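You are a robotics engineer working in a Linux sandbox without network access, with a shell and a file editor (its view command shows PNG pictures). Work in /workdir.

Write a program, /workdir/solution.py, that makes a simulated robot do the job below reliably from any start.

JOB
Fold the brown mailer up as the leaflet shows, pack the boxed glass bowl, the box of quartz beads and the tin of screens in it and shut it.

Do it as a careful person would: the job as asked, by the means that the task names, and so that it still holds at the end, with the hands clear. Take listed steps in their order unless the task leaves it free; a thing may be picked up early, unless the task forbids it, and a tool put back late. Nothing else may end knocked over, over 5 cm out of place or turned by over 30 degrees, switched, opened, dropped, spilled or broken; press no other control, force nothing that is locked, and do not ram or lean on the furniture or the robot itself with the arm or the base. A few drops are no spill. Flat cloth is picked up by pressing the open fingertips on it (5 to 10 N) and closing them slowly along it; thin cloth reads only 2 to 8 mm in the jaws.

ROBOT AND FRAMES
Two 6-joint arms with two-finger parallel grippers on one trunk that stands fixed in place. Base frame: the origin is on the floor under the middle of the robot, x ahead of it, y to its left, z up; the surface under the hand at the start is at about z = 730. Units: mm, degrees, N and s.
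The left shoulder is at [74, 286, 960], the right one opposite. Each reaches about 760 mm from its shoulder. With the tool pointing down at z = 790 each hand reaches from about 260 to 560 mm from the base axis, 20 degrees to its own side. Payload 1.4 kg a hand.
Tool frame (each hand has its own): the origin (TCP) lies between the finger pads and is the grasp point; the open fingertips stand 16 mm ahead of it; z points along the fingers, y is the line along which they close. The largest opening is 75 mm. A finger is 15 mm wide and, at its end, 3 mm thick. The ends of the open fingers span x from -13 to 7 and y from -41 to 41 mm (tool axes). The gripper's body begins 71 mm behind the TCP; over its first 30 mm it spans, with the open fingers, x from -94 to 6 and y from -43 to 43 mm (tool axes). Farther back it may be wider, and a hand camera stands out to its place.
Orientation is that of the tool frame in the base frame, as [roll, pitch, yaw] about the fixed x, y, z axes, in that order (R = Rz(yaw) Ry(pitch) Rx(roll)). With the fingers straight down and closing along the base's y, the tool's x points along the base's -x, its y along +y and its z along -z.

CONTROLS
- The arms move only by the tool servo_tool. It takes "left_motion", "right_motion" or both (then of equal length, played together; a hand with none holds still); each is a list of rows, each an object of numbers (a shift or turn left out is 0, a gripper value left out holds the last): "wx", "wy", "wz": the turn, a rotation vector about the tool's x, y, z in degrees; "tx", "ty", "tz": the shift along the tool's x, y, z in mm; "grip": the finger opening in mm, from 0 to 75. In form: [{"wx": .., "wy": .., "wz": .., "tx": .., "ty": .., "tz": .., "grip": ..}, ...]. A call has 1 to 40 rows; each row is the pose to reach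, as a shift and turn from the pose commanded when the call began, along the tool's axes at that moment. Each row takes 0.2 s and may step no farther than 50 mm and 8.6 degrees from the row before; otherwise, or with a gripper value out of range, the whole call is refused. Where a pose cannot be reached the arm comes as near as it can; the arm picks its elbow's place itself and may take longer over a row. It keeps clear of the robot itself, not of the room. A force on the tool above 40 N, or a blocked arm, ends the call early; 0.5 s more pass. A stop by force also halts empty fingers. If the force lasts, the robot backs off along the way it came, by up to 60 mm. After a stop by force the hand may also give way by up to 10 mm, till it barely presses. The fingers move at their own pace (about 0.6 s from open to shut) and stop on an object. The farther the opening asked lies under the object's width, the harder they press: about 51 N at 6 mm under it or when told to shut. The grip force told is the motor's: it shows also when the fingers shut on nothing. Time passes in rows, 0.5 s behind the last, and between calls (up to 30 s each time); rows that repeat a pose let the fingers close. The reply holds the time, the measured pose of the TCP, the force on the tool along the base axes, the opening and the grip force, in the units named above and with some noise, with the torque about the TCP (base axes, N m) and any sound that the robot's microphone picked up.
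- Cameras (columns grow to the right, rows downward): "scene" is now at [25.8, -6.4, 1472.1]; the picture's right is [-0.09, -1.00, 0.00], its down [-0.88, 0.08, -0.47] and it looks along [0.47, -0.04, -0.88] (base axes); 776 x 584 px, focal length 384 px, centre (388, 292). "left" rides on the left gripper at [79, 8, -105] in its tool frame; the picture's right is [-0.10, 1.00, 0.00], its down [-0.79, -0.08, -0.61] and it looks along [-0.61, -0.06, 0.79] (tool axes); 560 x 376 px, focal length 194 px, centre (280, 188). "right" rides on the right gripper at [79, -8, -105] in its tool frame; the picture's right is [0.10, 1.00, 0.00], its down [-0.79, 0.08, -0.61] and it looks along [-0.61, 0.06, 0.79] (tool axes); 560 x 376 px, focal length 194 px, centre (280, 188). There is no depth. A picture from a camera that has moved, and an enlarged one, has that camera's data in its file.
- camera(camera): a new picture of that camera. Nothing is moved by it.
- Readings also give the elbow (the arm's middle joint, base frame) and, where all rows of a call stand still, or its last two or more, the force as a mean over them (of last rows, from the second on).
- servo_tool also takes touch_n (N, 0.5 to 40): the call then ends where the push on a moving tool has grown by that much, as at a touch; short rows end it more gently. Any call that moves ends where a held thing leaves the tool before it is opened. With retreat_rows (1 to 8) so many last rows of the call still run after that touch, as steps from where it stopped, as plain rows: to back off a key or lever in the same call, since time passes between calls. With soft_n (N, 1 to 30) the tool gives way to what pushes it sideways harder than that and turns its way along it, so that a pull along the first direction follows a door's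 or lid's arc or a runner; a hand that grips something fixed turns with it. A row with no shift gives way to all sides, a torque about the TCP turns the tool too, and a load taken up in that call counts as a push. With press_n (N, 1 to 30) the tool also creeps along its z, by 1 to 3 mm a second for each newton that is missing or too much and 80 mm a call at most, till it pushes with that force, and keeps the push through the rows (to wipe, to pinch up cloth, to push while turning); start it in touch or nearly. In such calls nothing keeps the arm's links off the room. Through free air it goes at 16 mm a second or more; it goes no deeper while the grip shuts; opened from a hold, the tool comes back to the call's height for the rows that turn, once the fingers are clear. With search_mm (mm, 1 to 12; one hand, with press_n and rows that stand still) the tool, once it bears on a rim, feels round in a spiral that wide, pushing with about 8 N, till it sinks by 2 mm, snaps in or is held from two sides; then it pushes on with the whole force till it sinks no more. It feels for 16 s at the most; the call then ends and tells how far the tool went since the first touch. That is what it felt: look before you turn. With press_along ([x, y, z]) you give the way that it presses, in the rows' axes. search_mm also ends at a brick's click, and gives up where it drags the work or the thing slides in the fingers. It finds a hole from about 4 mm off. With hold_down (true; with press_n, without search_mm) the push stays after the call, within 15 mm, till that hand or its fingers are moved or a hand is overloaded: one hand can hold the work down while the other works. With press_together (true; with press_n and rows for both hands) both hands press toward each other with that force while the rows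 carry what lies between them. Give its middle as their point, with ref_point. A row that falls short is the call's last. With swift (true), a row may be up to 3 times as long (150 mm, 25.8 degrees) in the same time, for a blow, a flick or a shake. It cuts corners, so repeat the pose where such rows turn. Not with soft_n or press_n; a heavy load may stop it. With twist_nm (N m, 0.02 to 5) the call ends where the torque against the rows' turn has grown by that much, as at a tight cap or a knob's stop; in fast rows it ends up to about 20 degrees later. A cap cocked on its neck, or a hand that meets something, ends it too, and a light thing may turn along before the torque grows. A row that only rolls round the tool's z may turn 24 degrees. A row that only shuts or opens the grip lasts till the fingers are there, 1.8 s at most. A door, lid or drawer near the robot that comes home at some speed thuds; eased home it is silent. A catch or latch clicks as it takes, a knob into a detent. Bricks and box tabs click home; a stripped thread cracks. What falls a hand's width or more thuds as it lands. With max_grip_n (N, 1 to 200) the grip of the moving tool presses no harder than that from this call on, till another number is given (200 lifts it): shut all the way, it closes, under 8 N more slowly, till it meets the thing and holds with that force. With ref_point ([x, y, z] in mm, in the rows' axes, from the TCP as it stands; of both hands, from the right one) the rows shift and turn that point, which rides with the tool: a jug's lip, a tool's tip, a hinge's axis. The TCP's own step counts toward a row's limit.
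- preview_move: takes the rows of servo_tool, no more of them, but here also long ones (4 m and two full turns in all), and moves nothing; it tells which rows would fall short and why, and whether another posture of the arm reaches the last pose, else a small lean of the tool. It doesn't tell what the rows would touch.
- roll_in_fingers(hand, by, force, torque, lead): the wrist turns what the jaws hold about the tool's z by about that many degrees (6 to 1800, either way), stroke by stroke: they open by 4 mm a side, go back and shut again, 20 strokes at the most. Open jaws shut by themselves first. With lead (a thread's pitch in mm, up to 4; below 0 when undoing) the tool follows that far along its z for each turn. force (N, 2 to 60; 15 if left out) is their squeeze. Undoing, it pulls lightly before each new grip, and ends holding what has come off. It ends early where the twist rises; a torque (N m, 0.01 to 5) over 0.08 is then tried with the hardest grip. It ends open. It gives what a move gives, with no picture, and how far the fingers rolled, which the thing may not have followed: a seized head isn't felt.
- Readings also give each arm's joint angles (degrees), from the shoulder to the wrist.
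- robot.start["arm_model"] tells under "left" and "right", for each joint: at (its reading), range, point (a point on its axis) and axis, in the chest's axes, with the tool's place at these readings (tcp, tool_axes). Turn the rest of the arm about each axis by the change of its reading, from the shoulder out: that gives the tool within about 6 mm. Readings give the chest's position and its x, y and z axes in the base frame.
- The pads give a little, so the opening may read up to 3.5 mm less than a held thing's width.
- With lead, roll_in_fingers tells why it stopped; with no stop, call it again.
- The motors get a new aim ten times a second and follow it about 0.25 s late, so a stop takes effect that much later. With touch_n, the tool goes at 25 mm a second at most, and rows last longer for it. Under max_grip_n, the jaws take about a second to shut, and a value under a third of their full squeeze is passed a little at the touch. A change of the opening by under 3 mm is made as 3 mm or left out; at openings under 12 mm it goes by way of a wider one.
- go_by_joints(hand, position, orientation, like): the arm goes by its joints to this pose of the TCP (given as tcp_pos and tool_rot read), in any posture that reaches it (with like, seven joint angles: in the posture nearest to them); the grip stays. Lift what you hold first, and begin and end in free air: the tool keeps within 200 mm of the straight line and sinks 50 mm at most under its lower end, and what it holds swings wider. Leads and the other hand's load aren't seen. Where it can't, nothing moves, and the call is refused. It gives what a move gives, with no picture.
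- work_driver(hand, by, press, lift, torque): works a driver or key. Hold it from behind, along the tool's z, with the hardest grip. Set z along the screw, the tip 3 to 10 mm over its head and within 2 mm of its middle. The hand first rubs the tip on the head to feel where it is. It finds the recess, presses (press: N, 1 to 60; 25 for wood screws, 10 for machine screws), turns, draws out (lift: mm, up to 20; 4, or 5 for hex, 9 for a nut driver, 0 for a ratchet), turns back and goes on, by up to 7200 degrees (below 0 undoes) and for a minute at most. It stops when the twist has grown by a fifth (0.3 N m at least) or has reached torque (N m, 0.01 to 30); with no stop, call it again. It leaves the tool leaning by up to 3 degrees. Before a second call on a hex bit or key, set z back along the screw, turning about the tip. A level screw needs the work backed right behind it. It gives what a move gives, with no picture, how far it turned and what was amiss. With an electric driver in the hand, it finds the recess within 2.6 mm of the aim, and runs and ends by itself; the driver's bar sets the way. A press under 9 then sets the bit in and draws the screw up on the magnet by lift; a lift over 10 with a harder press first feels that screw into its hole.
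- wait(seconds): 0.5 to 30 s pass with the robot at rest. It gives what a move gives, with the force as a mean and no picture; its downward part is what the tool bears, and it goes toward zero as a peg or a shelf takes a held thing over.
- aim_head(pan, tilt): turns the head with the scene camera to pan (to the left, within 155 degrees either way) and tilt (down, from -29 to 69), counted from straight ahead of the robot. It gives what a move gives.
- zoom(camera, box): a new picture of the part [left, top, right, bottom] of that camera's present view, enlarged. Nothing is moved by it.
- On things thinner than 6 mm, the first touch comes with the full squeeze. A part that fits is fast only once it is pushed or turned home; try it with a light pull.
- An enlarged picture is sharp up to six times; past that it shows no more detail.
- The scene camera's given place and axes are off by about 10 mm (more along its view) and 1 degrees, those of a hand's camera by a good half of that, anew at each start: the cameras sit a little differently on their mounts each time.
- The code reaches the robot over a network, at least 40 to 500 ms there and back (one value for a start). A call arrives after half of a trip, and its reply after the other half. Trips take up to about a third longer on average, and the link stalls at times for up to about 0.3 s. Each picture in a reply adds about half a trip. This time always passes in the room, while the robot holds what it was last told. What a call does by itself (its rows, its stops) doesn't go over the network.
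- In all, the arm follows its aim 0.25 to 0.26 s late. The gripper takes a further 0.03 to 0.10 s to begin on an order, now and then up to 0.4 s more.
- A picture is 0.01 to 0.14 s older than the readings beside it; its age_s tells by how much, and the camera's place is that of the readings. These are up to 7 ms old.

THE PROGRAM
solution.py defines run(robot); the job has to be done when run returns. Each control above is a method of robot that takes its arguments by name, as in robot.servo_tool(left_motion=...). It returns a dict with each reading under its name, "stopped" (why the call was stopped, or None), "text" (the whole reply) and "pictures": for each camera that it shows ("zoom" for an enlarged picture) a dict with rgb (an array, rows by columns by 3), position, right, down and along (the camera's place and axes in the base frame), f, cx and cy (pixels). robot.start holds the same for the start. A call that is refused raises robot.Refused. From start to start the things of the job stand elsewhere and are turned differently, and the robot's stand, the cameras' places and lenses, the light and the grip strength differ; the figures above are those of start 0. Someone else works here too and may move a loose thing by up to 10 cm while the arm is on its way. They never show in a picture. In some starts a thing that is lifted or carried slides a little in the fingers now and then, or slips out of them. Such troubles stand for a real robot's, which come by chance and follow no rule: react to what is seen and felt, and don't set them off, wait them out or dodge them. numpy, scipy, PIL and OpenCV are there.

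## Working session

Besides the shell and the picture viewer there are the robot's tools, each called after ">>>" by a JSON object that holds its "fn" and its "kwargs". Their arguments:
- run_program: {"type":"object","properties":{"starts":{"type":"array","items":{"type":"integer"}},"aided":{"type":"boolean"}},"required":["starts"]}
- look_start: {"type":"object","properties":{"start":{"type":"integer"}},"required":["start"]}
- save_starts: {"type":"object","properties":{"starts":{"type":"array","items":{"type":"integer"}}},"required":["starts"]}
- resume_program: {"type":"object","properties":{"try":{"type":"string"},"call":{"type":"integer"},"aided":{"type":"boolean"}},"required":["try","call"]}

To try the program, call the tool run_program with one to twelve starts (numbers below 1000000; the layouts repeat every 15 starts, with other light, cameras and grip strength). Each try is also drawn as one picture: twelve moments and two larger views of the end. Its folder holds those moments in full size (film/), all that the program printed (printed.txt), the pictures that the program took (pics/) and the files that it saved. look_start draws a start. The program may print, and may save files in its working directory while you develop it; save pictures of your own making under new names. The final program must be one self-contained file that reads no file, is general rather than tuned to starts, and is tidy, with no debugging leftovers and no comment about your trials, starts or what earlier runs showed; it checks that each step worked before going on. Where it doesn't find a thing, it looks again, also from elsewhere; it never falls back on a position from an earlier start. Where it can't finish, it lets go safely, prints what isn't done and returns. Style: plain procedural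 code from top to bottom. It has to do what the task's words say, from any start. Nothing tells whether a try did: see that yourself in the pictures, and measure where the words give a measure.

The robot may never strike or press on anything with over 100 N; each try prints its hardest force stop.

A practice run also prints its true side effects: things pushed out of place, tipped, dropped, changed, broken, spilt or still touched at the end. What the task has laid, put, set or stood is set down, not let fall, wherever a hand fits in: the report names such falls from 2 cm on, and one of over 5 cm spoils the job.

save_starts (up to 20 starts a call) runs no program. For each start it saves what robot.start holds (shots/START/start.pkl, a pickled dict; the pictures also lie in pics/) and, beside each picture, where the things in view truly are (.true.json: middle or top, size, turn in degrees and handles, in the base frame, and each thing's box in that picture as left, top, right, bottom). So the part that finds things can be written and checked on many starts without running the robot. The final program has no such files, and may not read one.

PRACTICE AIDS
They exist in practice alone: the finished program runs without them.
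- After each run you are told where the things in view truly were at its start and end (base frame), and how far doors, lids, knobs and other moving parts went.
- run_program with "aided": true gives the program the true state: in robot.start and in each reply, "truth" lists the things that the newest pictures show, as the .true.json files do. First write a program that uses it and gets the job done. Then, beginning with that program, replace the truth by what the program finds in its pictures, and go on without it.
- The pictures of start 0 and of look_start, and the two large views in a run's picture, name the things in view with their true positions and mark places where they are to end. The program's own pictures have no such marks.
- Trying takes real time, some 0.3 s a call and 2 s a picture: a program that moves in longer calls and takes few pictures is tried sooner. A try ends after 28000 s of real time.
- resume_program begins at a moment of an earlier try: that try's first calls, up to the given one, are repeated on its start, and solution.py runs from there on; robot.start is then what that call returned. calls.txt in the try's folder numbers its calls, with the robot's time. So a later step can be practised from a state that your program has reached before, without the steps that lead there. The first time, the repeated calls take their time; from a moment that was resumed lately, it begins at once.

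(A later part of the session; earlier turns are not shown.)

```bash
cd /workdir; cat src/30_arm.py src/40_motion.py
```

```text
# ---------------------------------------------------------------------------------------------- the arms

UP = vec(0, 0, 1)
TIP = vec(0, 0, 16)
ARM_BASE = {'left': vec(60, 300, 960), 'right': vec(60, -300, 960)}
UPPER_ARM, FOREARM, FOREARM_BEND = 264, np.hypot(245, 60), np.degrees(np.arctan2(60, 245))
JOINT_LOW, JOINT_HIGH = vec(-140, -88, 26, -88, -88, -118), vec(140, 118, 175, 88, 88, 118)
UNREAD_GIVE = vec(0, .03, .06, .36, 1.15, 0)  # degrees per N m that the joint readings miss
GIVE = np.degrees(1 / vec(270, 300, 300, 18, 14.4, 10.8)) + UNREAD_GIVE
Arm = namedtuple('Arm', 'tool axes pivots')


def joints_of(hand, T):
    """The six joint angles that put the tool at T; the elbow angle drops under its limit where T is too far."""
    x, z = T[:3, 0], T[:3, 2]
    wrist = T[:3, 3] - 166.3 * z - 44 * x - ARM_BASE[hand]
    swing = np.degrees(np.arctan2(wrist[1], wrist[0]))
    out, across = heading(swing), heading(swing + 90)
    link = unit(z - across * (z @ across))
    rise = cross(link, across)
    span = wrist - 74 * link - 20 * out
    distance = np.linalg.norm(span)
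    bend = np.arccos(np.clip((distance ** 2 - UPPER_ARM ** 2 - FOREARM ** 2) / (2 * UPPER_ARM * FOREARM), -1, 1))
    shoulder = np.degrees(np.arctan2(span @ out, span[2])
                          - np.arctan2(FOREARM * np.sin(bend), UPPER_ARM + FOREARM * np.cos(bend)))
    elbow = np.degrees(bend) + FOREARM_BEND - max(0, distance - UPPER_ARM - FOREARM) / 2
    pitch = wrap(np.degrees(np.arctan2(link @ out, link[2])) - shoulder - max(elbow, FOREARM_BEND))
    return vec(swing, shoulder, elbow, pitch, np.degrees(np.arcsin(z @ across)),
               np.degrees(np.arctan2(-x @ cross(z, rise), -x @ rise)))


def arm_at(hand, q):
    """The tool's pose and the joints' axes at these joint angles."""
    out, across = heading(q[0]), heading(q[0] + 90)
    upper, fore, link = (sind(a) * out + cosd(a) * UP for a in (q[1], q[1] + q[2] - FOREARM_BEND, sum(q[1:4])))
    shoulder = ARM_BASE[hand] + 20 * out
    elbow = shoulder + UPPER_ARM * upper
    knuckle = elbow + FOREARM * fore
    wrist = knuckle + 74 * link
    rise = cross(link, across)
    z = cosd(q[4]) * link + sind(q[4]) * across
    x = -cosd(q[5]) * rise - sind(q[5]) * cross(z, rise)
    return Arm(rigid(np.array([x, cross(z, x), z]).T, wrist + 166.3 * z + 44 * x),
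               np.array([UP, across, across, across, rise, z]),
               np.array([ARM_BASE[hand], shoulder, elbow, knuckle, wrist, wrist]))


def joint_room(q):
    return np.minimum(q - JOINT_LOW, JOINT_HIGH - q).min()


def torques(arm, point, force):
    return (np.cross(point - arm.pivots, force) * arm.axes).sum(axis=1) / 1000


def sag(arm):
    """How far the wrist's joints hang beyond their readings under the hand's weight."""
    return UNREAD_GIVE * (torques(arm, put(arm.tool, (-36, 0, -96)), -6.87 * UP)
                          + torques(arm, arm.pivots[4], -3.92 * UP) * (1, 1, 1, 1, 0, 0)
                          + torques(arm, arm.pivots[3:5].mean(axis=0), -4.61 * UP) * (1, 1, 1, 1, 0, 0)
                          + torques(arm, arm.pivots[2:4].mean(axis=0), -9.61 * UP) * (1, 1, 1, 0, 0, 0)
                          + torques(arm, arm.pivots[1:3].mean(axis=0), -14.4 * UP) * (1, 1, 0, 0, 0, 0))


def true_arm(hand, q):
    """Where the arm truly is when its joints read q. S.error holds joint, base and camera mount offsets."""
    error = S.error[hand]
    arm = arm_at(hand, q + error[:6] + sag(arm_at(hand, q)))
    base = nudge(error[6:12], ARM_BASE[hand])
    return Arm(base @ arm.tool, arm.axes, put(base, arm.pivots))


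def read_joints(hand):
    R = Rotation.from_euler('xyz', S.reply[hand + '_tool_rot'], degrees=True).as_matrix()
    return joints_of(hand, rigid(R, S.reply[hand + '_tcp_pos']))


def jaws(hand):
    return S.reply[hand + '_width']


@functools.lru_cache(None)
def hand_balls(hand, width):
    """Balls (x, y, z, radius) that fill the fingers, the gripper's body and the camera, in the tool frame."""
    balls = []
    for z in (14, 10, 6, 1, -4, -10, -17, -25, -33, -42, -52, -62):
        thick = ramp(z, -60, 27, -12, 7, 16, 2.6)
        r = min(thick / 2, 7)
        heel = ramp(z, -55, -94, -40, -55, 16, -6)
        for x in np.linspace(heel + r, 7 - r, int((7 - heel) / max(r * 1.6, 4)) + 2):
            balls += [(x, s * (width / 2 + y), z, r) for s in (1, -1) for y in {r, thick - r}]
    balls += [(x, y, -79, 9) for x in np.linspace(-86, -2, 7) for y in np.linspace(-35, 35, 6)]
    balls += [(-44, 0, z, 31) for z in (-110, -130, -150)] + [(-88, 0, -93, 9)]
    balls += [(x, 0, -122, 6) for x in range(-10, 80, 10)]
    balls += [(83 + x, 8 * SIDE[hand] + y, -115, 14) for x in (-7, 7) for y in (-9, 9)]
    return np.array(balls)


def arm_balls(hand, arm, width):
    """Balls that fill the hand, wrist and forearm, in the base frame."""
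    balls = hand_balls(hand, round(width))
    elbow, knuckle, wrist = arm.pivots[2:5]
    link, rise = unit(wrist - knuckle), arm.axes[4]
    return np.r_[np.c_[put(arm.tool, balls[:, :3]), balls[:, 3]],
                 [(*(knuckle + link * (102 * t - 27) + rise * (10 + 61 * t)), 32) for t in np.linspace(0, 1, 5)],
                 [(*(knuckle + 52 * link), 41)],
                 [(*p, 30) for p in np.linspace(knuckle, elbow, 9)]]


def upper_arm_balls(arm):
    base, shoulder, elbow = arm.pivots[:3]
    return np.array([(*p, 45) for p in np.linspace(shoulder, elbow, 7)] + [(*(base - 40 * UP), 55)])


def present_balls(hand):
    arm = true_arm(hand, read_joints(hand))
    return np.r_[arm_balls(hand, arm, jaws(hand)), upper_arm_balls(arm)]


def gap_between(balls, others):
    return (cdist(balls[:, :3], others[:, :3]) - balls[:, 3:] - others[:, 3]).min()


# ---------------------------------------------------------------------------------------------- moving

Pose = namedtuple('Pose', 'frame width tip force')  # `tip` is the point of the tool that pushes with `force`
LEVERS = vec(8, 8, 6, 4, 3.5, 2)  # about how many mm a degree of each joint moves the hand


def call(name, **arguments):
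    try:
        reply = getattr(S.robot, name)(**arguments)
    except S.robot.Refused as refusal:
        raise Trouble(f'{name} was refused: {refusal}')
    if 'left_tcp_pos' in reply:
        S.reply = reply
    return reply


def wait(seconds):
    call('wait', seconds=seconds)


def take_reading_as_aim(hand):
    S.aim[hand] = arm_at(hand, read_joints(hand)).tool
    S.aim_exact[hand] = False


def renew_aim(hand):
    """Rows count from the pose last commanded; after a stop only an absolute move makes that known again."""
    T = S.aim[hand]
    call('go_by_joints', hand=hand, position=T[:3, 3].tolist(),
         orientation=Rotation.from_matrix(T[:3, :3]).as_euler('xyz', degrees=True).tolist())
    S.aim_exact[hand] = True


def between(a, b, share):
    turn = rotation_vector(a[:3, :3].T @ b[:3, :3])
    return rigid(a[:3, :3] @ rotation(turn * share), a[:3, 3] + (b[:3, 3] - a[:3, 3]) * share)


def row_for(hand, T, width):
    change = inverse(S.aim[hand]) @ T
    values = [*change[:3, 3], *rotation_vector(change[:3, :3]), width]
    return dict(zip(('tx', 'ty', 'tz', 'wx', 'wy', 'wz', 'grip'), map(float, values)))


def play(paths, step=30, **options):
    """Takes one or both tools through their (commanded frame, opening) pairs, in rows of at most `step` mm."""
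    rows, last = [], dict(S.aim)
    for stops in zip(*paths.values()):
        changes = [inverse(last[hand]) @ T for hand, (T, _) in zip(paths, stops)]
        count = int(max(max(np.linalg.norm(change[:3, 3]) / step, np.linalg.norm(rotation_vector(change[:3, :3])) / 8.2)
                        for change in changes)) + 1
        rows += [{hand: (between(last[hand], T, (i + 1) / count), width) for hand, (T, width) in zip(paths, stops)}
                 for i in range(count)]
        last.update({hand: T for hand, (T, _) in zip(paths, stops)})
    for first in range(0, len(rows), 40):
        batch = rows[first:first + 40]
        motions = {hand + '_motion': [row_for(hand, *row[hand]) for row in batch] for hand in paths}
        reply = call('servo_tool', **motions, **options)
        S.aim.update({hand: batch[-1][hand][0] for hand in paths})
        if reply['stopped'] and 'held thing' not in reply['stopped']:
            for hand in HANDS:
                take_reading_as_aim(hand)
            raise Trouble(f'the arm was stopped: {reply["stopped"]}')
        if reply['stopped'] or any('hand out of reach' in key for key in reply):
            for hand in paths:
                take_reading_as_aim(hand)
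            return


def lean(towards, tilt, camera):
    """Tool axes of a hand that leans by `tilt` towards a heading, with its camera at another heading."""
    R = rotation(heading(towards + 90) * tilt)
    return axes_from(-R[:, 2], R @ heading(camera))


def pose(R, point, width=0, force=None, tip=TIP):
    return Pose(rigid(R, vec(*point) - R @ tip), width, tip, force)


def shifted(p, shift, width=None):
    return Pose(rigid(shift=shift) @ p.frame, p.width if width is None else width, p.tip, None)


def drawn_back(p, distance):
    return shifted(p, -distance * p.frame[:3, 2])


def astride(panel, point, towards, flip, width, force=None, off=0):
    """The jaws on both faces of a panel, their tips at a point of it, the hand in its plane towards a heading."""
    R = panel[:3, :3] @ axes_from(-heading(towards), flip * heading(towards + 90))
    return pose(R, put(panel, (*point, CARD / 2 + off)), width, force)


def ideal_joints(hand, p, box):
    """The joint readings at which the hand truly has this pose and pushes with its force."""
    error = S.error[hand]
    true = joints_of(hand, inverse(nudge(error[6:12], ARM_BASE[hand])) @ box @ p.frame)
    q = true - error[:6] - sag(arm_at(hand, true - error[:6] - sag(arm_at(hand, true))))
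    if p.force is not None:
        arm = arm_at(hand, q)
        q = q + GIVE * torques(arm, put(arm.tool, p.tip), box[:3, :3] @ p.force)
    return q


def joints_for(hand, p, box=None):
    """Like ideal_joints, but within the joints' limits: the tip keeps its place, the hand leans otherwise."""
    q = ideal_joints(hand, p, S.box if box is None else box)
    if joint_room(q) > 2:
        return q
    goal = arm_at(hand, q).tool if q[2] > FOREARM_BEND + 5 else (S.box if box is None else box) @ p.frame

    def miss(joints):
        T = arm_at(hand, joints).tool
        return np.r_[put(T, p.tip) - put(goal, p.tip), .3 * rotation_vector(T[:3, :3] @ goal[:3, :3].T)]

    low, high = JOINT_LOW + 2, JOINT_HIGH - 2
    return least_squares(miss, np.clip(q, low + .1, high - .1), bounds=(low, high), max_nfev=20).x


def command_for(hand, p, box=None):
    return arm_at(hand, joints_for(hand, p, box)).tool, p.width


def go(hand, *poses, step=30, **options):
    """Straight through these poses."""
    play({hand: [command_for(hand, p) for p in poses]}, step, **options)


def tool_now(hand):
    return inverse(S.box) @ true_arm(hand, read_joints(hand)).tool


def miss_of(hand, p):
    """How far the tip lies from where the pose would have it, in the box frame."""
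    return put(tool_now(hand), p.tip) - put(p.frame, p.tip)


def leaflet_gap(points):
    """Distance from the leaflet, which leans back from its front edge."""
    x, y, z = put(inverse(S.leaflet.frame), points).T
    return np.max([(z * 193 - x * 265) / 328, -x, np.abs(y) - S.leaflet.width / 2, z - 265], axis=0)


def obstacle_tree(without=None):
    items = [item_dots(name, place) for name, place in S.items.items() if name != without]
    return cKDTree(np.vstack([mailer_dots(S.box, S.angles)] + items))


def spare_room(hand, q, width, tree, others):
    """What is left of the safety distances to things, table, leaflet, trunk, other arm and own upper arm."""
    arm = true_arm(hand, q)
    balls = arm_balls(hand, arm, width)
    if S.carried and hand == 'right':
        balls = np.r_[[(*put(arm.tool, (0, y, 8)), 24) for y in (-14, 14)], balls]
    centres, radii = balls[:, :3], balls[:, 3]
    coarse = balls[(radii > 6) | (np.arange(len(balls)) % 4 == 0)]
    plate = np.hypot(np.maximum(centres[:, 0] - 150, 0), np.maximum(centres[:, 2] - 893, 0))
    mast = np.hypot(centres[:, 0], centres[:, 1]) - 60
    return np.minimum(40, [(tree.query(centres, distance_upper_bound=95)[0] - radii).min() - 16,
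                           (centres[:, 2] - radii).min() - TABLE - 12,
                           (leaflet_gap(centres) - radii).min() - 22,
                           (np.minimum(plate, mast) - radii).min() - 16,
                           gap_between(coarse, others) - 22,
                           gap_between(coarse[coarse[:, 3] < 15], upper_arm_balls(arm)) - 18])


def find_way(hand, start, goal, width):
    """Joint angles to pass on the shortest clear way, from a road map that grows until it has one."""
    tree, others = obstacle_tree(S.carried), present_balls(OTHER[hand])
    ends = [(q, spare_room(hand, q, width, tree, others)) for q in (start, goal)]

    def clear(q):
        allowed = np.minimum(0, np.min([room + .2 * np.linalg.norm((q - end) * LEVERS) for end, room in ends], axis=0))
        return joint_room(q) > 1 and (spare_room(hand, q, width, tree, others) > allowed - 2).all()

    @functools.lru_cache(None)
    def passable(i, j):
        count = int(np.linalg.norm((nodes[i] - nodes[j]) * LEVERS) / 14) + 2
        order = sorted(range(1, count), key=lambda k: -(k & -k))
        return all(clear(nodes[i] + (nodes[j] - nodes[i]) * k / count) for k in order)

    random = np.random.default_rng(len(S.angles))
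    nodes, blocked = [start, goal], set()
    for spread in (0, 30, 50, 70, 90, 110, 130):
        for _ in range(24 if spread else 0):
            share = random.choice([0, 1, random.uniform()])
            T = arm_at(hand, start + (goal - start) * share + random.normal(size=6) * spread / 12).tool
            shift = random.normal(size=3) * spread * .6 + random.uniform() * spread * (UP - T[:3, 2]) * .8
            q = joints_of(hand, rigid(shift=shift) @ T)
            if joint_room(q) > 4 and clear(q):
                nodes.append(q)
        lengths = cdist(np.array(nodes) * LEVERS, np.array(nodes) * LEVERS) + 60
        while True:
            for i, j in blocked:
                lengths[i, j] = lengths[j, i] = 0
            previous = dijkstra(lengths, indices=1, return_predecessors=True)[1]
            if previous[0] < 0:
                break
            way = [0]
            while way[-1] != 1:
                way.append(previous[way[-1]])
            bad = next((leg for leg in zip(way, way[1:]) if not passable(*sorted(leg))), None)
            if bad is None:
                return [nodes[i] for i in way]
            blocked.add(bad)
    raise Trouble(f'no clear way for the {hand} hand')


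def swing(hand, way, width):
    """Along a way of joint angles, slowing down at each corner."""
    targets = []
    for a, b in zip(way, way[1:]):
        count = int(max(np.linalg.norm((b - a) * LEVERS) / 48, np.abs(b - a).max() / 7)) + 1
        shares = np.r_[np.arange(.5, count), count - .15, count] / count
        targets += [(arm_at(hand, a + (b - a) * share).tool, width) for share in shares]
    play({hand: targets}, 48)


def travel(hand, p):
    """To a pose by a way that keeps clear of everything known."""
    start = np.clip(joints_of(hand, S.aim[hand]), JOINT_LOW + 1.5, JOINT_HIGH - 1.5)
    swing(hand, find_way(hand, start, joints_for(hand, p), max(p.width, jaws(hand) * bool(S.carried))), p.width)


def standby_pose(hand):
    s = SIDE[hand]
    return pose(lean(s * 90, 10, s * 120), (-30, s * 235, 160))


def stand_by(*hands):
    """Beside the mailer, where the hands hide nothing of it and their cameras see it from both sides."""
    for hand in hands or HANDS:
        travel(hand, standby_pose(hand))
        if not S.aim_exact[hand]:
            renew_aim(hand)


def parked(hand):
    """Far to the side and high up, out of the head camera's view."""
    return rigid(lean(0, 0, SIDE[hand] * 130), (250, SIDE[hand] * 520, 1000))


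def park(hand):
    travel(hand, Pose(inverse(S.box) @ parked(hand), 0, TIP, None))
```

```bash
cd /workdir; cat src/70_steps.py
```

```text
# ---------------------------------------------------------------------------------------------- holds and grips

def fingertip(point, towards, tilt, camera):
    """Shut fingers with their lowest corner at a point."""
    R = lean(towards, tilt, camera)
    return pose(R, point, tip=vec(.5 - 5 * np.clip(R[2, 0] * 10, -1, 1), -2 * np.clip(R[2, 1] * 10, -1, 1), 16))


def pushing(p, *force):
    return p._replace(force=vec(*force))


def hold_down(hand, p, weight):
    travel(hand, shifted(p, (0, 0, 67)))
    go(hand, shifted(p, (0, 0, 9)), p)
    go(hand, pushing(p, 0, 0, -weight), step=5)


def lift_off(hand, p, height=67):
    go(hand, shifted(p, (0, 0, 2)), shifted(p, (0, 0, 7)), step=6)
    go(hand, shifted(p, (0, 0, height)))


def floor_hold(hand, y):
    s = SIDE[hand]
    return fingertip((-10, s * y, CARD), s * 122, 24, s * 92)


def check_grip(hand, what):
    if jaws(hand) < .8:
        raise Trouble(f'the {hand} hand missed the {what}')


def lid_grip(back, width, hand_angle=None, tipped=np.eye(4)):
    """The left hand on the lid's left edge, with the back wall at an angle."""
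    R = astride(fold({'back': hand_angle or back})['lid'], (0, 0), 40, -1, width).frame[:3, :3]
    return pose(tipped[:3, :3] @ R, put(tipped, on_panel('lid', {'back': back}, (205, 84), -CARD / 2)), width)


def take_lid(back):
    now = S.angles['back']
    back = max(back, now)
    travel('left', shifted(lid_grip(now, 50, back), (0, 70, 20)))
    go('left', lid_grip(now, 50, back))
    go('left', lid_grip(now, 30, back), lid_grip(back - 2, 20, back), *[lid_grip(back, 0)] * 3, step=8)
    check_grip('left', 'lid')
    return back


def leave_lid(back):
    go('left', *[lid_grip(back, width, max(back, 86)) for width in (0, 20, 45, 45)])
    go('left', shifted(lid_grip(back, 45, max(back, 86)), (0, 70, 20)))


def wall_grip(hand, width, rise=0):
    """The jaws over a side wall from above."""
    return pose(lean(180, 16, 180), (-28, SIDE[hand] * 94.7, 24 + rise), width)


def tuck_grip(hand, tuck, width):
    s = SIDE[hand]
    return astride(fold({**S.angles, 'tuck': tuck})['tuck'], (279, s * 60), s * 55, -s, width)


def take_tuck(hand):
    p = tuck_grip(hand, S.angles['tuck'], 40)
    travel(hand, drawn_back(p, 62))
    go(hand, p)
    go(hand, *[p._replace(width=0)] * 3)
    check_grip(hand, 'tuck flap')


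def leave_tuck(hand, tuck):
    p = tuck_grip(hand, tuck, 30)
    go(hand, p, p, p, drawn_back(p, 60))


# ---------------------------------------------------------------------------------------------- placing the mailer

FOLDING_PLACE, PACKING_PLACE = vec(405, 115, 0), vec(415, 10, 0)


def places_between(start, goal, count):
    return [on_table(*place) for place in np.linspace(start, goal, count)]


def leaflet_room(place, poses):
    """How far the mailer that lies so, and the right arm in these poses, stay from the leaflet."""
    box = on_table(*place)
    arms = [arm_balls('right', true_arm('right', joints_for('right', p, box)), p.width) for p in poses]
    return min([leaflet_gap(mailer_dots(box, S.angles)[::9]).min()]
               + [(leaflet_gap(balls[:, :3]) - balls[:, 3]).min() for balls in arms])


def working_place(wanted, poses=()):
    """The place nearest to the wanted one that lies on the table and short of the leaflet."""
    def cost(place):
        overhang = 14 - depth_in(S.table, put(on_table(*place), [(-75, 0, 0)]))[0]
        return (np.linalg.norm((place - wanted) * (1, 1, 2)) + 9 * max(0, overhang)
                + 5 * max(0, 20 - leaflet_room(place, poses)))

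    return min((wanted + (x, 0, yaw) for x in range(-40, 41, 5) for yaw in (0, -4, -8, -12)), key=cost)


def prising_room(place):
    """Above 0 where both hands can raise the back wall of the blank that lies so."""
    box = on_table(*place)
    pushes = [pushing(wing_push(a), *WING_PUSH * push) for a, push in ((0, 0), (33, 7), (80, 3), (135, 1))]
    return min(leaflet_gap(put(box, OUTLINE[::3])).min() - 12,
               depth_in(S.table, put(box, [(-28, -70, 0), (235, 120, 0)])).min() - 20,
               min(joint_room(ideal_joints('left', p, box)) for p in pushes) - 5,
               joint_room(ideal_joints('right', BLANK_HOLD, box)) - 7,
               place[0] - 325, place[1] - 95, 2 * (place[2] + 8), 2 * (36 - place[2]))


def prising_place():
    now = place_of(S.box)
    least_gap = min(12, leaflet_gap(put(S.box, OUTLINE)).min() - 3)
    places = [vec(*p) for p in itertools.product(range(340, 451, 10), range(120, 281, 15), {now[2], *range(0, 31, 6)})]
    places.sort(key=lambda p: np.linalg.norm((p - (362, 150, 8)) * (1, .5, 2)) + np.linalg.norm(p - now) / 3
                + 60 * (p[2] != now[2]))
    for wanted in (9, 5, 1):
        for place in places:
            if prising_room(place) > wanted and all(leaflet_gap(put(box, OUTLINE[::3])).min() > least_gap
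                                                    for box in places_between(now, place, 8)):
                return place
    raise Trouble('there is no room to raise the back wall')


def slide_presses(hand, spots, width, boxes):
    """Upright fingers on those spots of the blank that the hand can follow over the table."""
    tree, found = cKDTree([(0, 0, 0)]), []
    for spot in spots:
        if depth_in(S.table, [put(box, (*spot, 0)) for box in boxes]).min() > 12 + width / 2:
            poses = [pose(lean(0, 0, camera), (*spot, CARD), width) for camera in range(0, 360, 20)]
            for p in poses:
                joints = [ideal_joints(hand, p, box) for box in boxes]
                room = min(map(joint_room, joints))
                if room > 4 and all(spare_room(hand, q, width, tree, np.zeros((1, 4)))[2:].min() > 0 for q in joints):
                    found.append((room, p, [arm_balls(hand, true_arm(hand, q), width)[::4] for q in joints]))
    return found


def slide_blank():
    """Presses on the flat blank and slides it: with the left hand to shift it, with both hands to turn it."""
    now, goal = place_of(S.box), prising_place()
    presses, weight = None, 8
    if abs(goal[2] - now[2]) > 3:
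        boxes, spots = places_between(now, goal, 3), [(-20, 130), (-20, 195), (-95, 60), (-95, 122), (93, 60)]
        pairs = [(min(np.linalg.norm((a.frame - b.frame)[:, 3]), 270) / 8 + min(room, other, 15), a, b)
                 for room, a, left in slide_presses('left', spots, 0, boxes)
                 for other, b, right in slide_presses('right', np.multiply(spots, (1, -1)), 0, boxes)[::2]
                 if np.linalg.norm((a.frame - b.frame)[:, 3]) > 170 and min(map(gap_between, left, right)) > 45]
        presses = pairs and dict(zip(HANDS, max(pairs, key=lambda pair: pair[0])[1:]))
    if not presses:
        goal[2], weight = now[2], 12
        choices = slide_presses('left', [(20, 0), (-20, 50), (93, 30)], 75, places_between(now, goal, 3))
        if not choices:
            raise Trouble('the blank is out of reach')
        presses = {'left': max(choices, key=lambda choice: choice[0])[1]}
        park('right')
    for hand, p in presses.items():
        travel(hand, shifted(p, (0, 0, 35)))
        go(hand, shifted(p, (0, 0, 7)), pushing(p, 0, 0, -weight), step=7)
    boxes, paths = places_between(now, goal, 12), {hand: [] for hand in presses}
    for (hand, p), (box, after) in itertools.product(presses.items(), zip(boxes, boxes[1:])):
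        way = after[:3, :3].T @ unit(put(after @ p.frame, TIP) - put(box @ p.frame, TIP))
        paths[hand].append(command_for(hand, pushing(p, *weight * (.85 * way - UP)), after))
    play(paths, 7)
    S.box = boxes[-1]
    for hand, p in presses.items():
        go(hand, pushing(p, 0, 0, -weight / 2), shifted(p, (0, 0, 5)), shifted(p, (0, 0, 35)), step=7)


def carry(goal, back, end_back):
    """Draws the mailer over the table by its lid."""
    boxes = places_between(place_of(S.box), goal, 8)
    play({'left': [command_for('left', pushing(lid_grip(angle, 0), 0, 0, -1.5), box)
                   for angle, box in zip(np.linspace(back, end_back, 8), boxes)]}, 12)
    S.box = boxes[-1]


def move_mailer(goal):
    back = take_lid(76)
    carry(goal, back, back)
    leave_lid(back)


def lies_at(goal, poses):
    now = place_of(S.box)
    return np.linalg.norm((now - goal) / (17, 24, 7)) < 1 and leaflet_room(now, poses) > 10


# ---------------------------------------------------------------------------------------------- walls and ears

WING_PUSH = vec(-.945, -.326, 0)  # square to the far edge of the lid's left wing
BLANK_HOLD = fingertip((-28, -70, CARD), -124, 52, -57)


def wing_push(back, gap=0, rise=0):
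    """The left fingertips against the far edge of the lid's left wing."""
    point = on_panel('left wing', {'back': back}, (227, 115), -CARD / 2) - WING_PUSH * (2.5 + gap)
    towards = ramp(back, 35, 134, 80, 90)
    return pose(lean(towards, ramp(back, 35, 27, 135, 38), towards), point + UP * (rise - 1.5), tip=vec(7, 0, 16))


def prise_lid():
    """Lifts the lid by friction on its edge until the back wall's crease gives, so that a finger fits under it."""
    travel('left', wing_push(0, 7, 40))
    go('left', wing_push(0, 7, 8), pushing(wing_push(0, 7), 0, 0, -4), step=12)
    go('right', pushing(BLANK_HOLD, *-3.5 * WING_PUSH - 12 * UP), step=6)
    go('left', pushing(wing_push(0), *7 * WING_PUSH - 3 * UP), step=5)
    for low, high in ((0, 11), (11, 33)):
        go('left', *[pushing(wing_push(a), *7 * WING_PUSH) for a in np.linspace(low, high, 5)[1:]], step=3)
        if miss_of('left', wing_push(high)) @ WING_PUSH > 14:
            go('left', wing_push(high, 0, 10), wing_push(high, 12, 10), wing_push(0, 12, 20))
            return False
    wait(3)
    go('left', *[wing_push(a, ramp(a, 16, 8, 33, 0)) for a in np.linspace(33, 0, 7)[:-1]], wing_push(0, 8, 1))
    return True


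def raise_back_wall():
    def push(a):
        return pushing(wing_push(a, 0, -15), *WING_PUSH * ramp(a, 30, 6, 60, 3, 135, 1.3) - UP * ramp(a, 90, 0, 135, 1.3))

    hold_down('right', BLANK_HOLD, 12)
    start = max(6, S.angles['back'] - 9)
    if S.angles['back'] > 9:
        travel('left', shifted(wing_push(start, 12, -12), (10, 50, 15)))
        go('left', wing_push(start, 12, -12))
    if S.angles['back'] > 9 or any(prise_lid() for _ in range(3)):
        go('right', pushing(BLANK_HOLD, 0, 0, -12))
        go('left', push(start), step=5)
        go('left', *map(push, np.arange(start + 3, 135, 4)), step=10)
        wait(9)
        go('left', *[wing_push(a, 0, -15) for a in range(130, 60, -10)], shifted(wing_push(70, 5), (10, 70, 20)))
        S.angles['back'] = 80
    lift_off('right', BLANK_HOLD)


def break_front_crease():
    """Holds the front wall flat and tips the rest of the mailer over it, so that the wall then stands off the table."""
    def tipping(a):
        return lid_grip(ramp(a, 0, 84, 40, 70), 0, tipped=turn_about(vec(-61.5, 0, CARD / 2), (0, -a, 0)))

    carry(working_place(FOLDING_PLACE), take_lid(76), 84)
    look()
    hold = fingertip((-73, -10, CARD), -125, 45, -110)
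    hold_down('right', hold, 12)
    go('left', *[pushing(tipping(a), *rotation((0, -a, 0)) @ (-1, 0, 2.5)) for a in np.linspace(3, 50, 14)], step=7)
    wait(7)
    go('left', tipping(40), tipping(32), tipping(26), step=9)
    lift_off('right', hold, 12)
    go('right', shifted(hold, (-30, -70, 72)))
    go('left', tipping(16), tipping(8), tipping(0), step=9)
    leave_lid(82)
    S.angles['front'] = 18


def raise_front_wall():
    start = S.angles['front']

    def push(a, gap=0, rise=0):
        lap = ramp(a, 20, min(20, 63 * sind(start) - 5), 90, 11)
        under_edge = on_panel('front', {'front': a}, (-124.3, -62)) + (-2.5 - gap, 0, rise - lap)
        on_face = on_panel('front', {'front': a}, (-111, -62), 1.5 + gap)
        return pose(lean(-118, 34, -85), under_edge + (on_face - under_edge) * ramp(a, 90, 0, 120, 1), tip=vec(7, 0, 16))

    def pressing(a):
        return pushing(push(a), ramp(a, 20, 3, 45, 4, 90, 4, 130, 3, 146, 4), 0,
                       ramp(a, 20, 1.5, 90, 0, 130, -4, 146, -12))

    hold = fingertip((7, -9, CARD), 124, 28, 150)
    travel('right', push(start, 12, 70))
    hold_down('left', hold, 13)
    go('right', push(start, 12, 20), push(start, 12))
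    go('right', *map(pressing, np.r_[np.arange(start, 130, 6), 132, 135, 138, 141, 144, 147, 150]), step=4)
    wait(11)
    go('right', *map(push, range(140, 70, -10)), push(75, 10), shifted(push(75, 10), (0, -30, 50)), step=12)
    S.angles['front'] = 85
    stand_by('right')
    lift_off('left', hold)


def ear_push(hand, wall, a, gap=0, force=0):
    """The fingertips low on the outer face of an ear that stands at an angle."""
    s, name = SIDE[hand], f'{hand} {wall} ear'
    leans = {'front': ((95, 54, 120), (92, 50, 110), (88, 45, 100)),
             'back': ((95, 55, 140), (95, 52, 100), (105, 50, 85))}
    towards, tilt, camera = [np.interp(a, (0, 65, 130), values) for values in zip(*leans[wall])]
    angles = {**S.angles, name: a}
    normal = fold(angles)[name][:3, 2]
    point = on_panel(name, angles, (75 if wall == 'back' else -74, s * ramp(a, 0, 142, 130, 136)), 3)
    return pose(lean(s * towards, tilt, s * camera), point - gap * unit(normal * (1, 1, 0)), force=normal * force)


def fold_ears(hand):
    """Pushes those ears of one side in that still stand out, well past square because they spring back."""
    s, hold, push = SIDE[hand], floor_hold(OTHER[hand], 20), functools.partial(ear_push, hand)
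    hold_down(OTHER[hand], hold, 13)
    for wall in ('front', 'back'):
        start = S.angles[f'{hand} {wall} ear']
        if start < 66:
            travel(hand, shifted(push(wall, start, 15), (0, s * 60, 50)))
            go(hand, push(wall, start, 15))
            go(hand, *[push(wall, a, 0, 2) for a in np.linspace(start, 145, 14)], step=6)
            wait(5)
            go(hand, *[push(wall, a) for a in (125, 105, 85, 65)], push(wall, 55, 7))
            go(hand, shifted(push(wall, 55, 7), (0, s * 70, 50)))
            S.angles[f'{hand} {wall} ear'] = 80
    lift_off(OTHER[hand], hold)


# ---------------------------------------------------------------------------------------------- side walls

def break_side_crease(hand):
    """Holds one side wall flat and tips the mailer over it by its front wall."""
    s, other, front = SIDE[hand], OTHER[hand], S.angles['front']

    def grip(a, wall, width):
        tipped = turn_about(vec(0, s * 98, CARD / 2), (-s * a, 0, 0))
        point = on_panel('front', {'front': wall}, (-102, -s * 55), -CARD / 2)
        return pose(tipped[:3, :3] @ lean(-s * 90, 44, -s * 90), put(tipped, point), width)

    hold, clear = fingertip((-10, s * 128, CARD), s * 92, 52, s * 160), shifted(grip(0, front, 36), (0, -s * 40, 50))
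    hold_down(hand, hold, 11)
    travel(other, clear)
    go(other, grip(0, front, 36))
    go(other, grip(0, front + 3, 20), *[grip(0, 85, 0)] * 3)
    check_grip(other, 'front wall')
    go(other, *[pushing(grip(a, 85, 0), *rotation((-s * a, 0, 0)) @ (0, s, 1.5)) for a in range(3, 37, 3)], step=7)
    wait(5)
    go(other, *[grip(a, 85, 0) for a in (30, 22, 16)], step=9)
    lift_off(hand, hold, 22)
    go(hand, shifted(hold, (0, s * 60, 82)))
    go(other, grip(8, 85, 0), grip(0, 85, 0), grip(0, front + 3, 20), *[grip(0, front, 36)] * 2, step=9)
    go(other, clear)
    S.angles[f'{hand} outer'] = 16


def side_angles(hand, outer, roll):
    return {f'{hand} outer': outer, f'{hand} top': roll / 2, f'{hand} inner': roll / 2}


def roll_of(hand):
    return S.angles[f'{hand} top'] + S.angles[f'{hand} inner']


def roll_side_wall(hand):
    """Raises the outer wall with one finger and rolls the inner wall over the ears, opening the jaws around both."""
    s, start, rolled = SIDE[hand], S.angles[f'{hand} outer'], roll_of(hand)

    def push(outer, roll, along, width=0, off=3, force=0):
        angles, total = side_angles(hand, outer, roll), outer + roll
        R = lean(s * ramp(total, 20, 90, 90, 125, 150, 155, 200, 180), ramp(total, 15, 45, 90, 27, 150, 19, 200, 16),
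                 s * ramp(total, 0, 150, 90, 180))
        point = on_panel(f'{hand} inner', angles, (ramp(total, 30, -10, 80, -28), s * (168.3 + along)), off)
        return pose(R, point, width, fold(angles)[f'{hand} inner'][:3, 2] * force,
                    vec(0, np.sign(-s * R[1, 1]) * width / 2, 16))

    if rolled < 30:
        travel(hand, push(start + 20, 0, 100))
        go(hand, push(start, 0, 82, 0, 12), push(start, 0, 50, 0, 12), step=12)
        go(hand, *[push(a, 0, ramp(a, 20, 50, 60, 25), 0, 3, 1.5) for a in np.linspace(start, 86, 11)],
           push(86, 8, 45, 10, 4, 1.5), step=6)
        rolled = 10
    else:
        travel(hand, push(start, rolled, 45, 70, 40))
        go(hand, push(start, rolled, 45, 70, 6), push(91, rolled, 45, 70, 4), step=8)
    go(hand, *[push(91, roll, 45, ramp(roll, 10, 10, 55, 70), ramp(roll, 0, 4, 90, 1), 3)
               for roll in np.arange(rolled, 121, 10)],
       *[push(90, roll, 45, ramp(roll, 120, 70, 140, 45, 155, 32), 0) for roll in (130, 140, 148, 155)], step=5)


def seat_side_wall(hand):
    """Squeezes the double wall flat and presses it down, so that its tabs go into the slots."""
    for _ in range(4):
        go(hand, *[wall_grip(hand, 26, 6)] * 2, *[wall_grip(hand, 0, 8)] * 6, step=5, max_grip_n=200)
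        if jaws(hand) < 10.5:
            break
    go(hand, *[wall_grip(hand, 0, 8)] * 5, max_grip_n=6)
    go(hand, *[wall_grip(hand, 0, rise) for rise in (6, 4, 2, 0, -2, -2)])
    go(hand, *[wall_grip(hand, 30, 2)] * 4, max_grip_n=200)
    go(hand, shifted(wall_grip(hand, 30), (-15, 0, 70)))
    S.angles.update(side_angles(hand, 89.5, 180))


def press_side_wall(hand):
    p = pose(lean(180, 15, SIDE[hand] * 100), (-15, SIDE[hand] * 93, 66))
    travel(hand, shifted(p, (-10, 0, 25)))
    go(hand, shifted(p, (0, 0, 6)), step=12)
    go(hand, pushing(p, 0, 0, -8), pushing(p, 0, 0, -20), pushing(p, 0, 0, -20), step=3)
    go(hand, p, shifted(p, (-20, 0, 34)), step=15)


def close_right_side():
    """The left hand keeps the back wall upright and the mailer down meanwhile."""
    hold = floor_hold('right', 10)
    hold_down('right', hold, 13)
    take_lid(88)
    go('left', pushing(lid_grip(93, 0), 0, 0, -6), step=6)
    S.angles['back'] = 90
    lift_off('right', hold, 17)
    go('right', shifted(hold, (-25, -60, 127)))
    roll_side_wall('right')
    seat_side_wall('right')
    press_side_wall('right')
    leave_lid(90)


def close_left_side():
    """The right hand holds the mailer by its finished side meanwhile."""
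    above = shifted(wall_grip('right', 30), (-15, 0, 70))
    travel('right', above)
    go('right', wall_grip('right', 30, 4))
    go('right', *[wall_grip('right', 0, 4)] * 3)
    go('right', pushing(wall_grip('right', 0, 4), 0, 0, -8), step=5)
    roll_side_wall('left')
    seat_side_wall('left')
    go('right', *[wall_grip('right', 30, 4)] * 4, above)
    stand_by('right')
    press_side_wall('left')


# ---------------------------------------------------------------------------------------------- packing

Grip = namedtuple('Grip', 'turn tilt size')  # turn: of the hand's lean from the item's length; size: between the jaws


def item_pose(place, grip, height, width):
    """The right hand over an item's place, `height` above where it takes it from the table."""
    x, y, yaw = place_of(inverse(S.box) @ on_table(*place))
    return pose(lean(yaw + grip.turn, grip.tilt, yaw + grip.turn), (x, y, 13 + height), width, tip=vec(0, 0, 8))


def opening_for(grip):
    return min(75, grip.size + 26)


def room_at_item(name, place, grip, tree):
    p = item_pose(place, grip, 0, opening_for(grip))
    joints = [ideal_joints('right', shifted(p, (0, 0, rise)), S.box) for rise in (0, 60)]
    room = spare_room('right', joints[0], p.width, tree, present_balls('left')) + (12, 40, 12, 0, 0, 0)
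    return min(*room, *[joint_room(q) - 4 for q in joints], (p.width - grip.size) / 2)


def best_grip(name):
    item, tree = ITEMS[name], obstacle_tree(name)
    turns = range(0, 360, 30 if item.length == item.width else 90)
    grips = [Grip(turn, tilt, item.length if turn % 180 else item.width) for turn in turns for tilt in (22, 30, 40, 50)]
    return max(grips, key=lambda grip: min(room_at_item(name, S.items[name], grip, tree), 9) - grip.tilt / 4)


def in_mailer(name):
    corners = put(inverse(S.box) @ on_table(*S.items[name]), np.insert(item_outline(name), 2, 0, axis=1))
    return (np.abs(corners[:, :2]) < (62, 84)).all()


def pick_up(name):
    """Takes an item with the right hand, after a last look at it from that hand."""
    place = find_item(name)
    for _ in range(3):
        grip = best_grip(name)
        travel('right', item_pose(place, grip, 80 if in_mailer(name) else 55, opening_for(grip)))
        seen = item_in(hand_view('right'), name, place)
        if seen is not None and np.linalg.norm((seen - place)[:2]) < 9:
            place = S.items[name] = vec(*(seen + place)[:2] / 2, place[2])
            break
        stand_by('right')
        place = find_item(name)
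    else:
        raise Trouble(f'the {name} is not where it was seen')
    low = CARD * in_mailer(name)
    rim = item_pose(place, grip, low + ITEMS[name].height - 13, opening_for(grip))
    go('right', shifted(rim, (0, 0, 14)), rim, rim, step=12)
    if miss_of('right', rim)[2] > 4.5:
        raise Trouble(f'the fingers came down on the {name}')
    go('right', item_pose(place, grip, low, opening_for(grip)), step=6)
    go('right', *[item_pose(place, grip, low, 0)] * 2, max_grip_n=25)
    if jaws('right') < 10:
        raise Trouble(f'the right hand missed the {name}')
    S.carried = name
    go('right', item_pose(place, grip, 85 if low else 28, 0), step=12)
    return grip


def check_carried():
    if jaws('right') < 10:
        name, S.carried = S.carried, None
        S.items[name] = vec(*(S.box @ tool_now('right'))[:2, 3], 0)
        raise Trouble(f'the {name} slipped out')


def put_down(place, grip, floor, height):
    """Carries the held item over a place at `height`, and sets it down on a floor that high."""
    check_carried()
    travel('right', item_pose(place, grip, height, 0))
    check_carried()
    go('right', item_pose(place, grip, floor + 12, 0), item_pose(place, grip, floor + 1, 0), step=9)
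    go('right', item_pose(place, grip, floor - 1, 0))
    check_carried()
    width = min(75, jaws('right') + 10)
    go('right', *[item_pose(place, grip, floor, width)] * 3, max_grip_n=200)
    S.items[S.carried], S.carried = place, None
    go('right', item_pose(place, grip, floor + 26, width), item_pose(place, grip, max(height, 55), width), step=14)


def in_the_way(place):
    """Whether an item there would meet the mailer or the right hand during the folding."""
    return place[1] > FOLDING_PLACE[1] - 355


def set_aside(name):
    grip = pick_up(name)
    tree = obstacle_tree(name)
    spots = [vec(x, y, 180 - grip.turn) for x in range(260, 561, 15) for y in range(-500, -150, 10)]
    spots = [spot for spot in spots if not in_the_way(spot + (0, 12, 0)) and depth_in(S.table, [spot])[0] > 42
             and leaflet_gap([(*spot[:2], TABLE)])[0] > 55]
    if not spots:
        put_down(S.items[name], grip, 0, 28)
        raise Trouble(f'there is no room to set the {name} aside')

    def cost(spot):
        nearest = min([np.linalg.norm((spot - place)[:2]) for other, place in S.items.items() if other != name] + [110])
        return np.linalg.norm((spot - S.items[name])[:2]) / 4 + abs(spot[0] - 390) / 4 - 3 * nearest

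    spots = sorted(spots, key=cost)[:40]
    put_down(max(spots, key=lambda spot: min(room_at_item(name, spot, grip, tree), 5)), grip, 0, 28)


def pack(name):
    """The boxes go in with their length from front to back, and the tin between them."""
    item, grip = ITEMS[name], pick_up(name)
    berth = item.berth
    if item.length == item.width:
        edges = [put(inverse(S.box), item_dots(other, S.items[other]))[:, 1]
                 for other in ITEMS if other != name and in_mailer(other)]
        berth = np.mean([y[np.abs(y).argmin()] for y in edges]) if len(edges) == 2 else berth
    lengthwise = grip.turn % 180 or item.length == item.width
    berth += 4 * np.sign(berth) * (grip.size > item.width)
    place = place_of(S.box @ rigid(rotation((0, 0, (-90 if lengthwise else 180) - grip.turn)), (-3, berth, 0)))
    put_down(place, grip, CARD, 88)


# ---------------------------------------------------------------------------------------------- the lid

def fold_wing(hand):
    """Twists a wing past square, then slides the open jaws over wing and lid to fold it nearly flat."""
    s, name = SIDE[hand], f'{hand} wing'

    def grip(a, width=0):
        return astride(fold({**S.angles, name: a})[name], (200, s * 116), s * 45, s, width)

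    def pinch(y, width, behind):
        return astride(fold(S.angles)['lid'], (189, s * y), s * 68, s, width, off=width / 2 - behind - CARD / 2)

    take_tuck(OTHER[hand])
    start = S.angles[name]
    if start < 58:
        travel(hand, drawn_back(grip(start, 40), 62))
        go(hand, grip(start, 40))
        go(hand, *[grip(start)] * 3)
        check_grip(hand, 'wing')
        go(hand, *map(grip, np.linspace(start, 120, 13)[1:]))
        wait(4)
        go(hand, *map(grip, (108, 95, 82, 70)), *[grip(70, 24)] * 3, drawn_back(grip(70, 24), 65))
        S.angles[name] = 70
    travel(hand, pinch(135, 52, 9))
    go(hand, pinch(105, 52, 9))
    go(hand, *[pushing(pinch(*stop), 0, -s * 3, 0)
               for stop in ((85, 48, 8), (72, 41, 6), (62, 33, 4), (50, 27, 2), (37, 27, 2))], step=5)
    wait(10)
    go(hand, pinch(40, 36, 3), pinch(46, 48, 5), pinch(54, 60, 7), *[pinch(62, 75, 9)] * 2, step=8)
    go(hand, pinch(135, 75, 9), step=15)
    S.angles[name] = 90
    leave_tuck(OTHER[hand], S.angles['tuck'])


def fold_tuck():
    def steady(width):
        return pose(lean(180, 42, 180), (-18, -94.7, 42), width)

    take_tuck('left')
    travel('right', shifted(steady(30), (-50, 0, 60)))
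    go('right', steady(30))
    go('right', *[steady(0)] * 3, pushing(steady(0), 0, 0, -5))
    go('left', *[pushing(tuck_grip('left', a, 0), 2, 0, 0) for a in np.linspace(S.angles['tuck'], 84, 15)[1:]])
    wait(9)
    go('left', *[tuck_grip('left', a, 0) for a in (75, 65, 55)])
    leave_tuck('left', 55)
    S.angles['tuck'] = 48
    go('right', *[steady(30)] * 3, shifted(steady(30), (-50, 0, 60)))


def shut_lid():
    """Pinches lid and tuck flap to a V, leads the flap in behind the front wall and presses the lid home."""
    lid, tuck = S.angles['lid'], S.angles['tuck']

    def jaw_line(roll):
        return vec(cosd(roll), 0, -sind(roll))

    def pinch(lid, tuck, wider=0):
        angles, roll = {**S.angles, 'lid': lid, 'tuck': tuck}, ramp(lid, 30, 0, 72, -30)
        on_tuck, on_lid = on_panel('tuck', angles, (284, 20)), on_panel('lid', angles, (204, 20))
        normal = fold(angles)['lid'][:3, 2]
        width = min(75, (on_lid - on_tuck) @ normal / (jaw_line(roll) @ normal) + wider)
        R = rotation((0, roll, 0)) @ lean(90, ramp(lid, 10, 30, 55, 12), 90)
        return pose(R, on_tuck + jaw_line(roll) * width / 2, width, tip=vec(4, 0, 16))

    def press(lid, roll, width, force=4):
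        R = rotation((0, roll, 0)) @ lean(90, 12, 90)
        return pose(R, on_panel('lid', {**S.angles, 'lid': lid}, (196, 20)), width, -force * UP,
                    vec(4, 0, 16) + R.T @ jaw_line(roll) * width / 2)

    travel('left', shifted(pinch(lid, tuck, 16), (0, 0, 30)))
    go('left', shifted(pinch(lid, tuck, 12), (0, 0, 3)), step=8)
    stops = [(lid, a) for a in np.linspace(tuck, 112, 10)[1:]]
    stops += [(a, ramp(a, 45, 112, 58, 114)) for a in np.linspace(lid, 72, 18)[1:]]
    go('left', *[pushing(pinch(a, b, ramp(b, 50, 12, 110, 0)), 0, 0, ramp(a, 24, -5, 45, -3)) for a, b in stops], step=5)
    S.angles.update(lid=40, tuck=70)
    if miss_of('left', pinch(72, 114))[2] > 14:
        raise Trouble('the lid does not go down')
    go('left', *[press(72 + 4 * t, 20 * t - 30, ramp(t, 0, pinch(72, 114).width, 1, 75)) for t in np.linspace(0, 1, 9)],
       press(80, -3, 75), press(85, 5, 75), press(90, 5, 75), press(91, 5, 75, 10), step=4)
    wait(14)
    go('left', press(90, 5, 75, 0), shifted(press(90, 5, 75), (0, 0, 70)))
    S.angles.update(lid=90, tuck=90)
```

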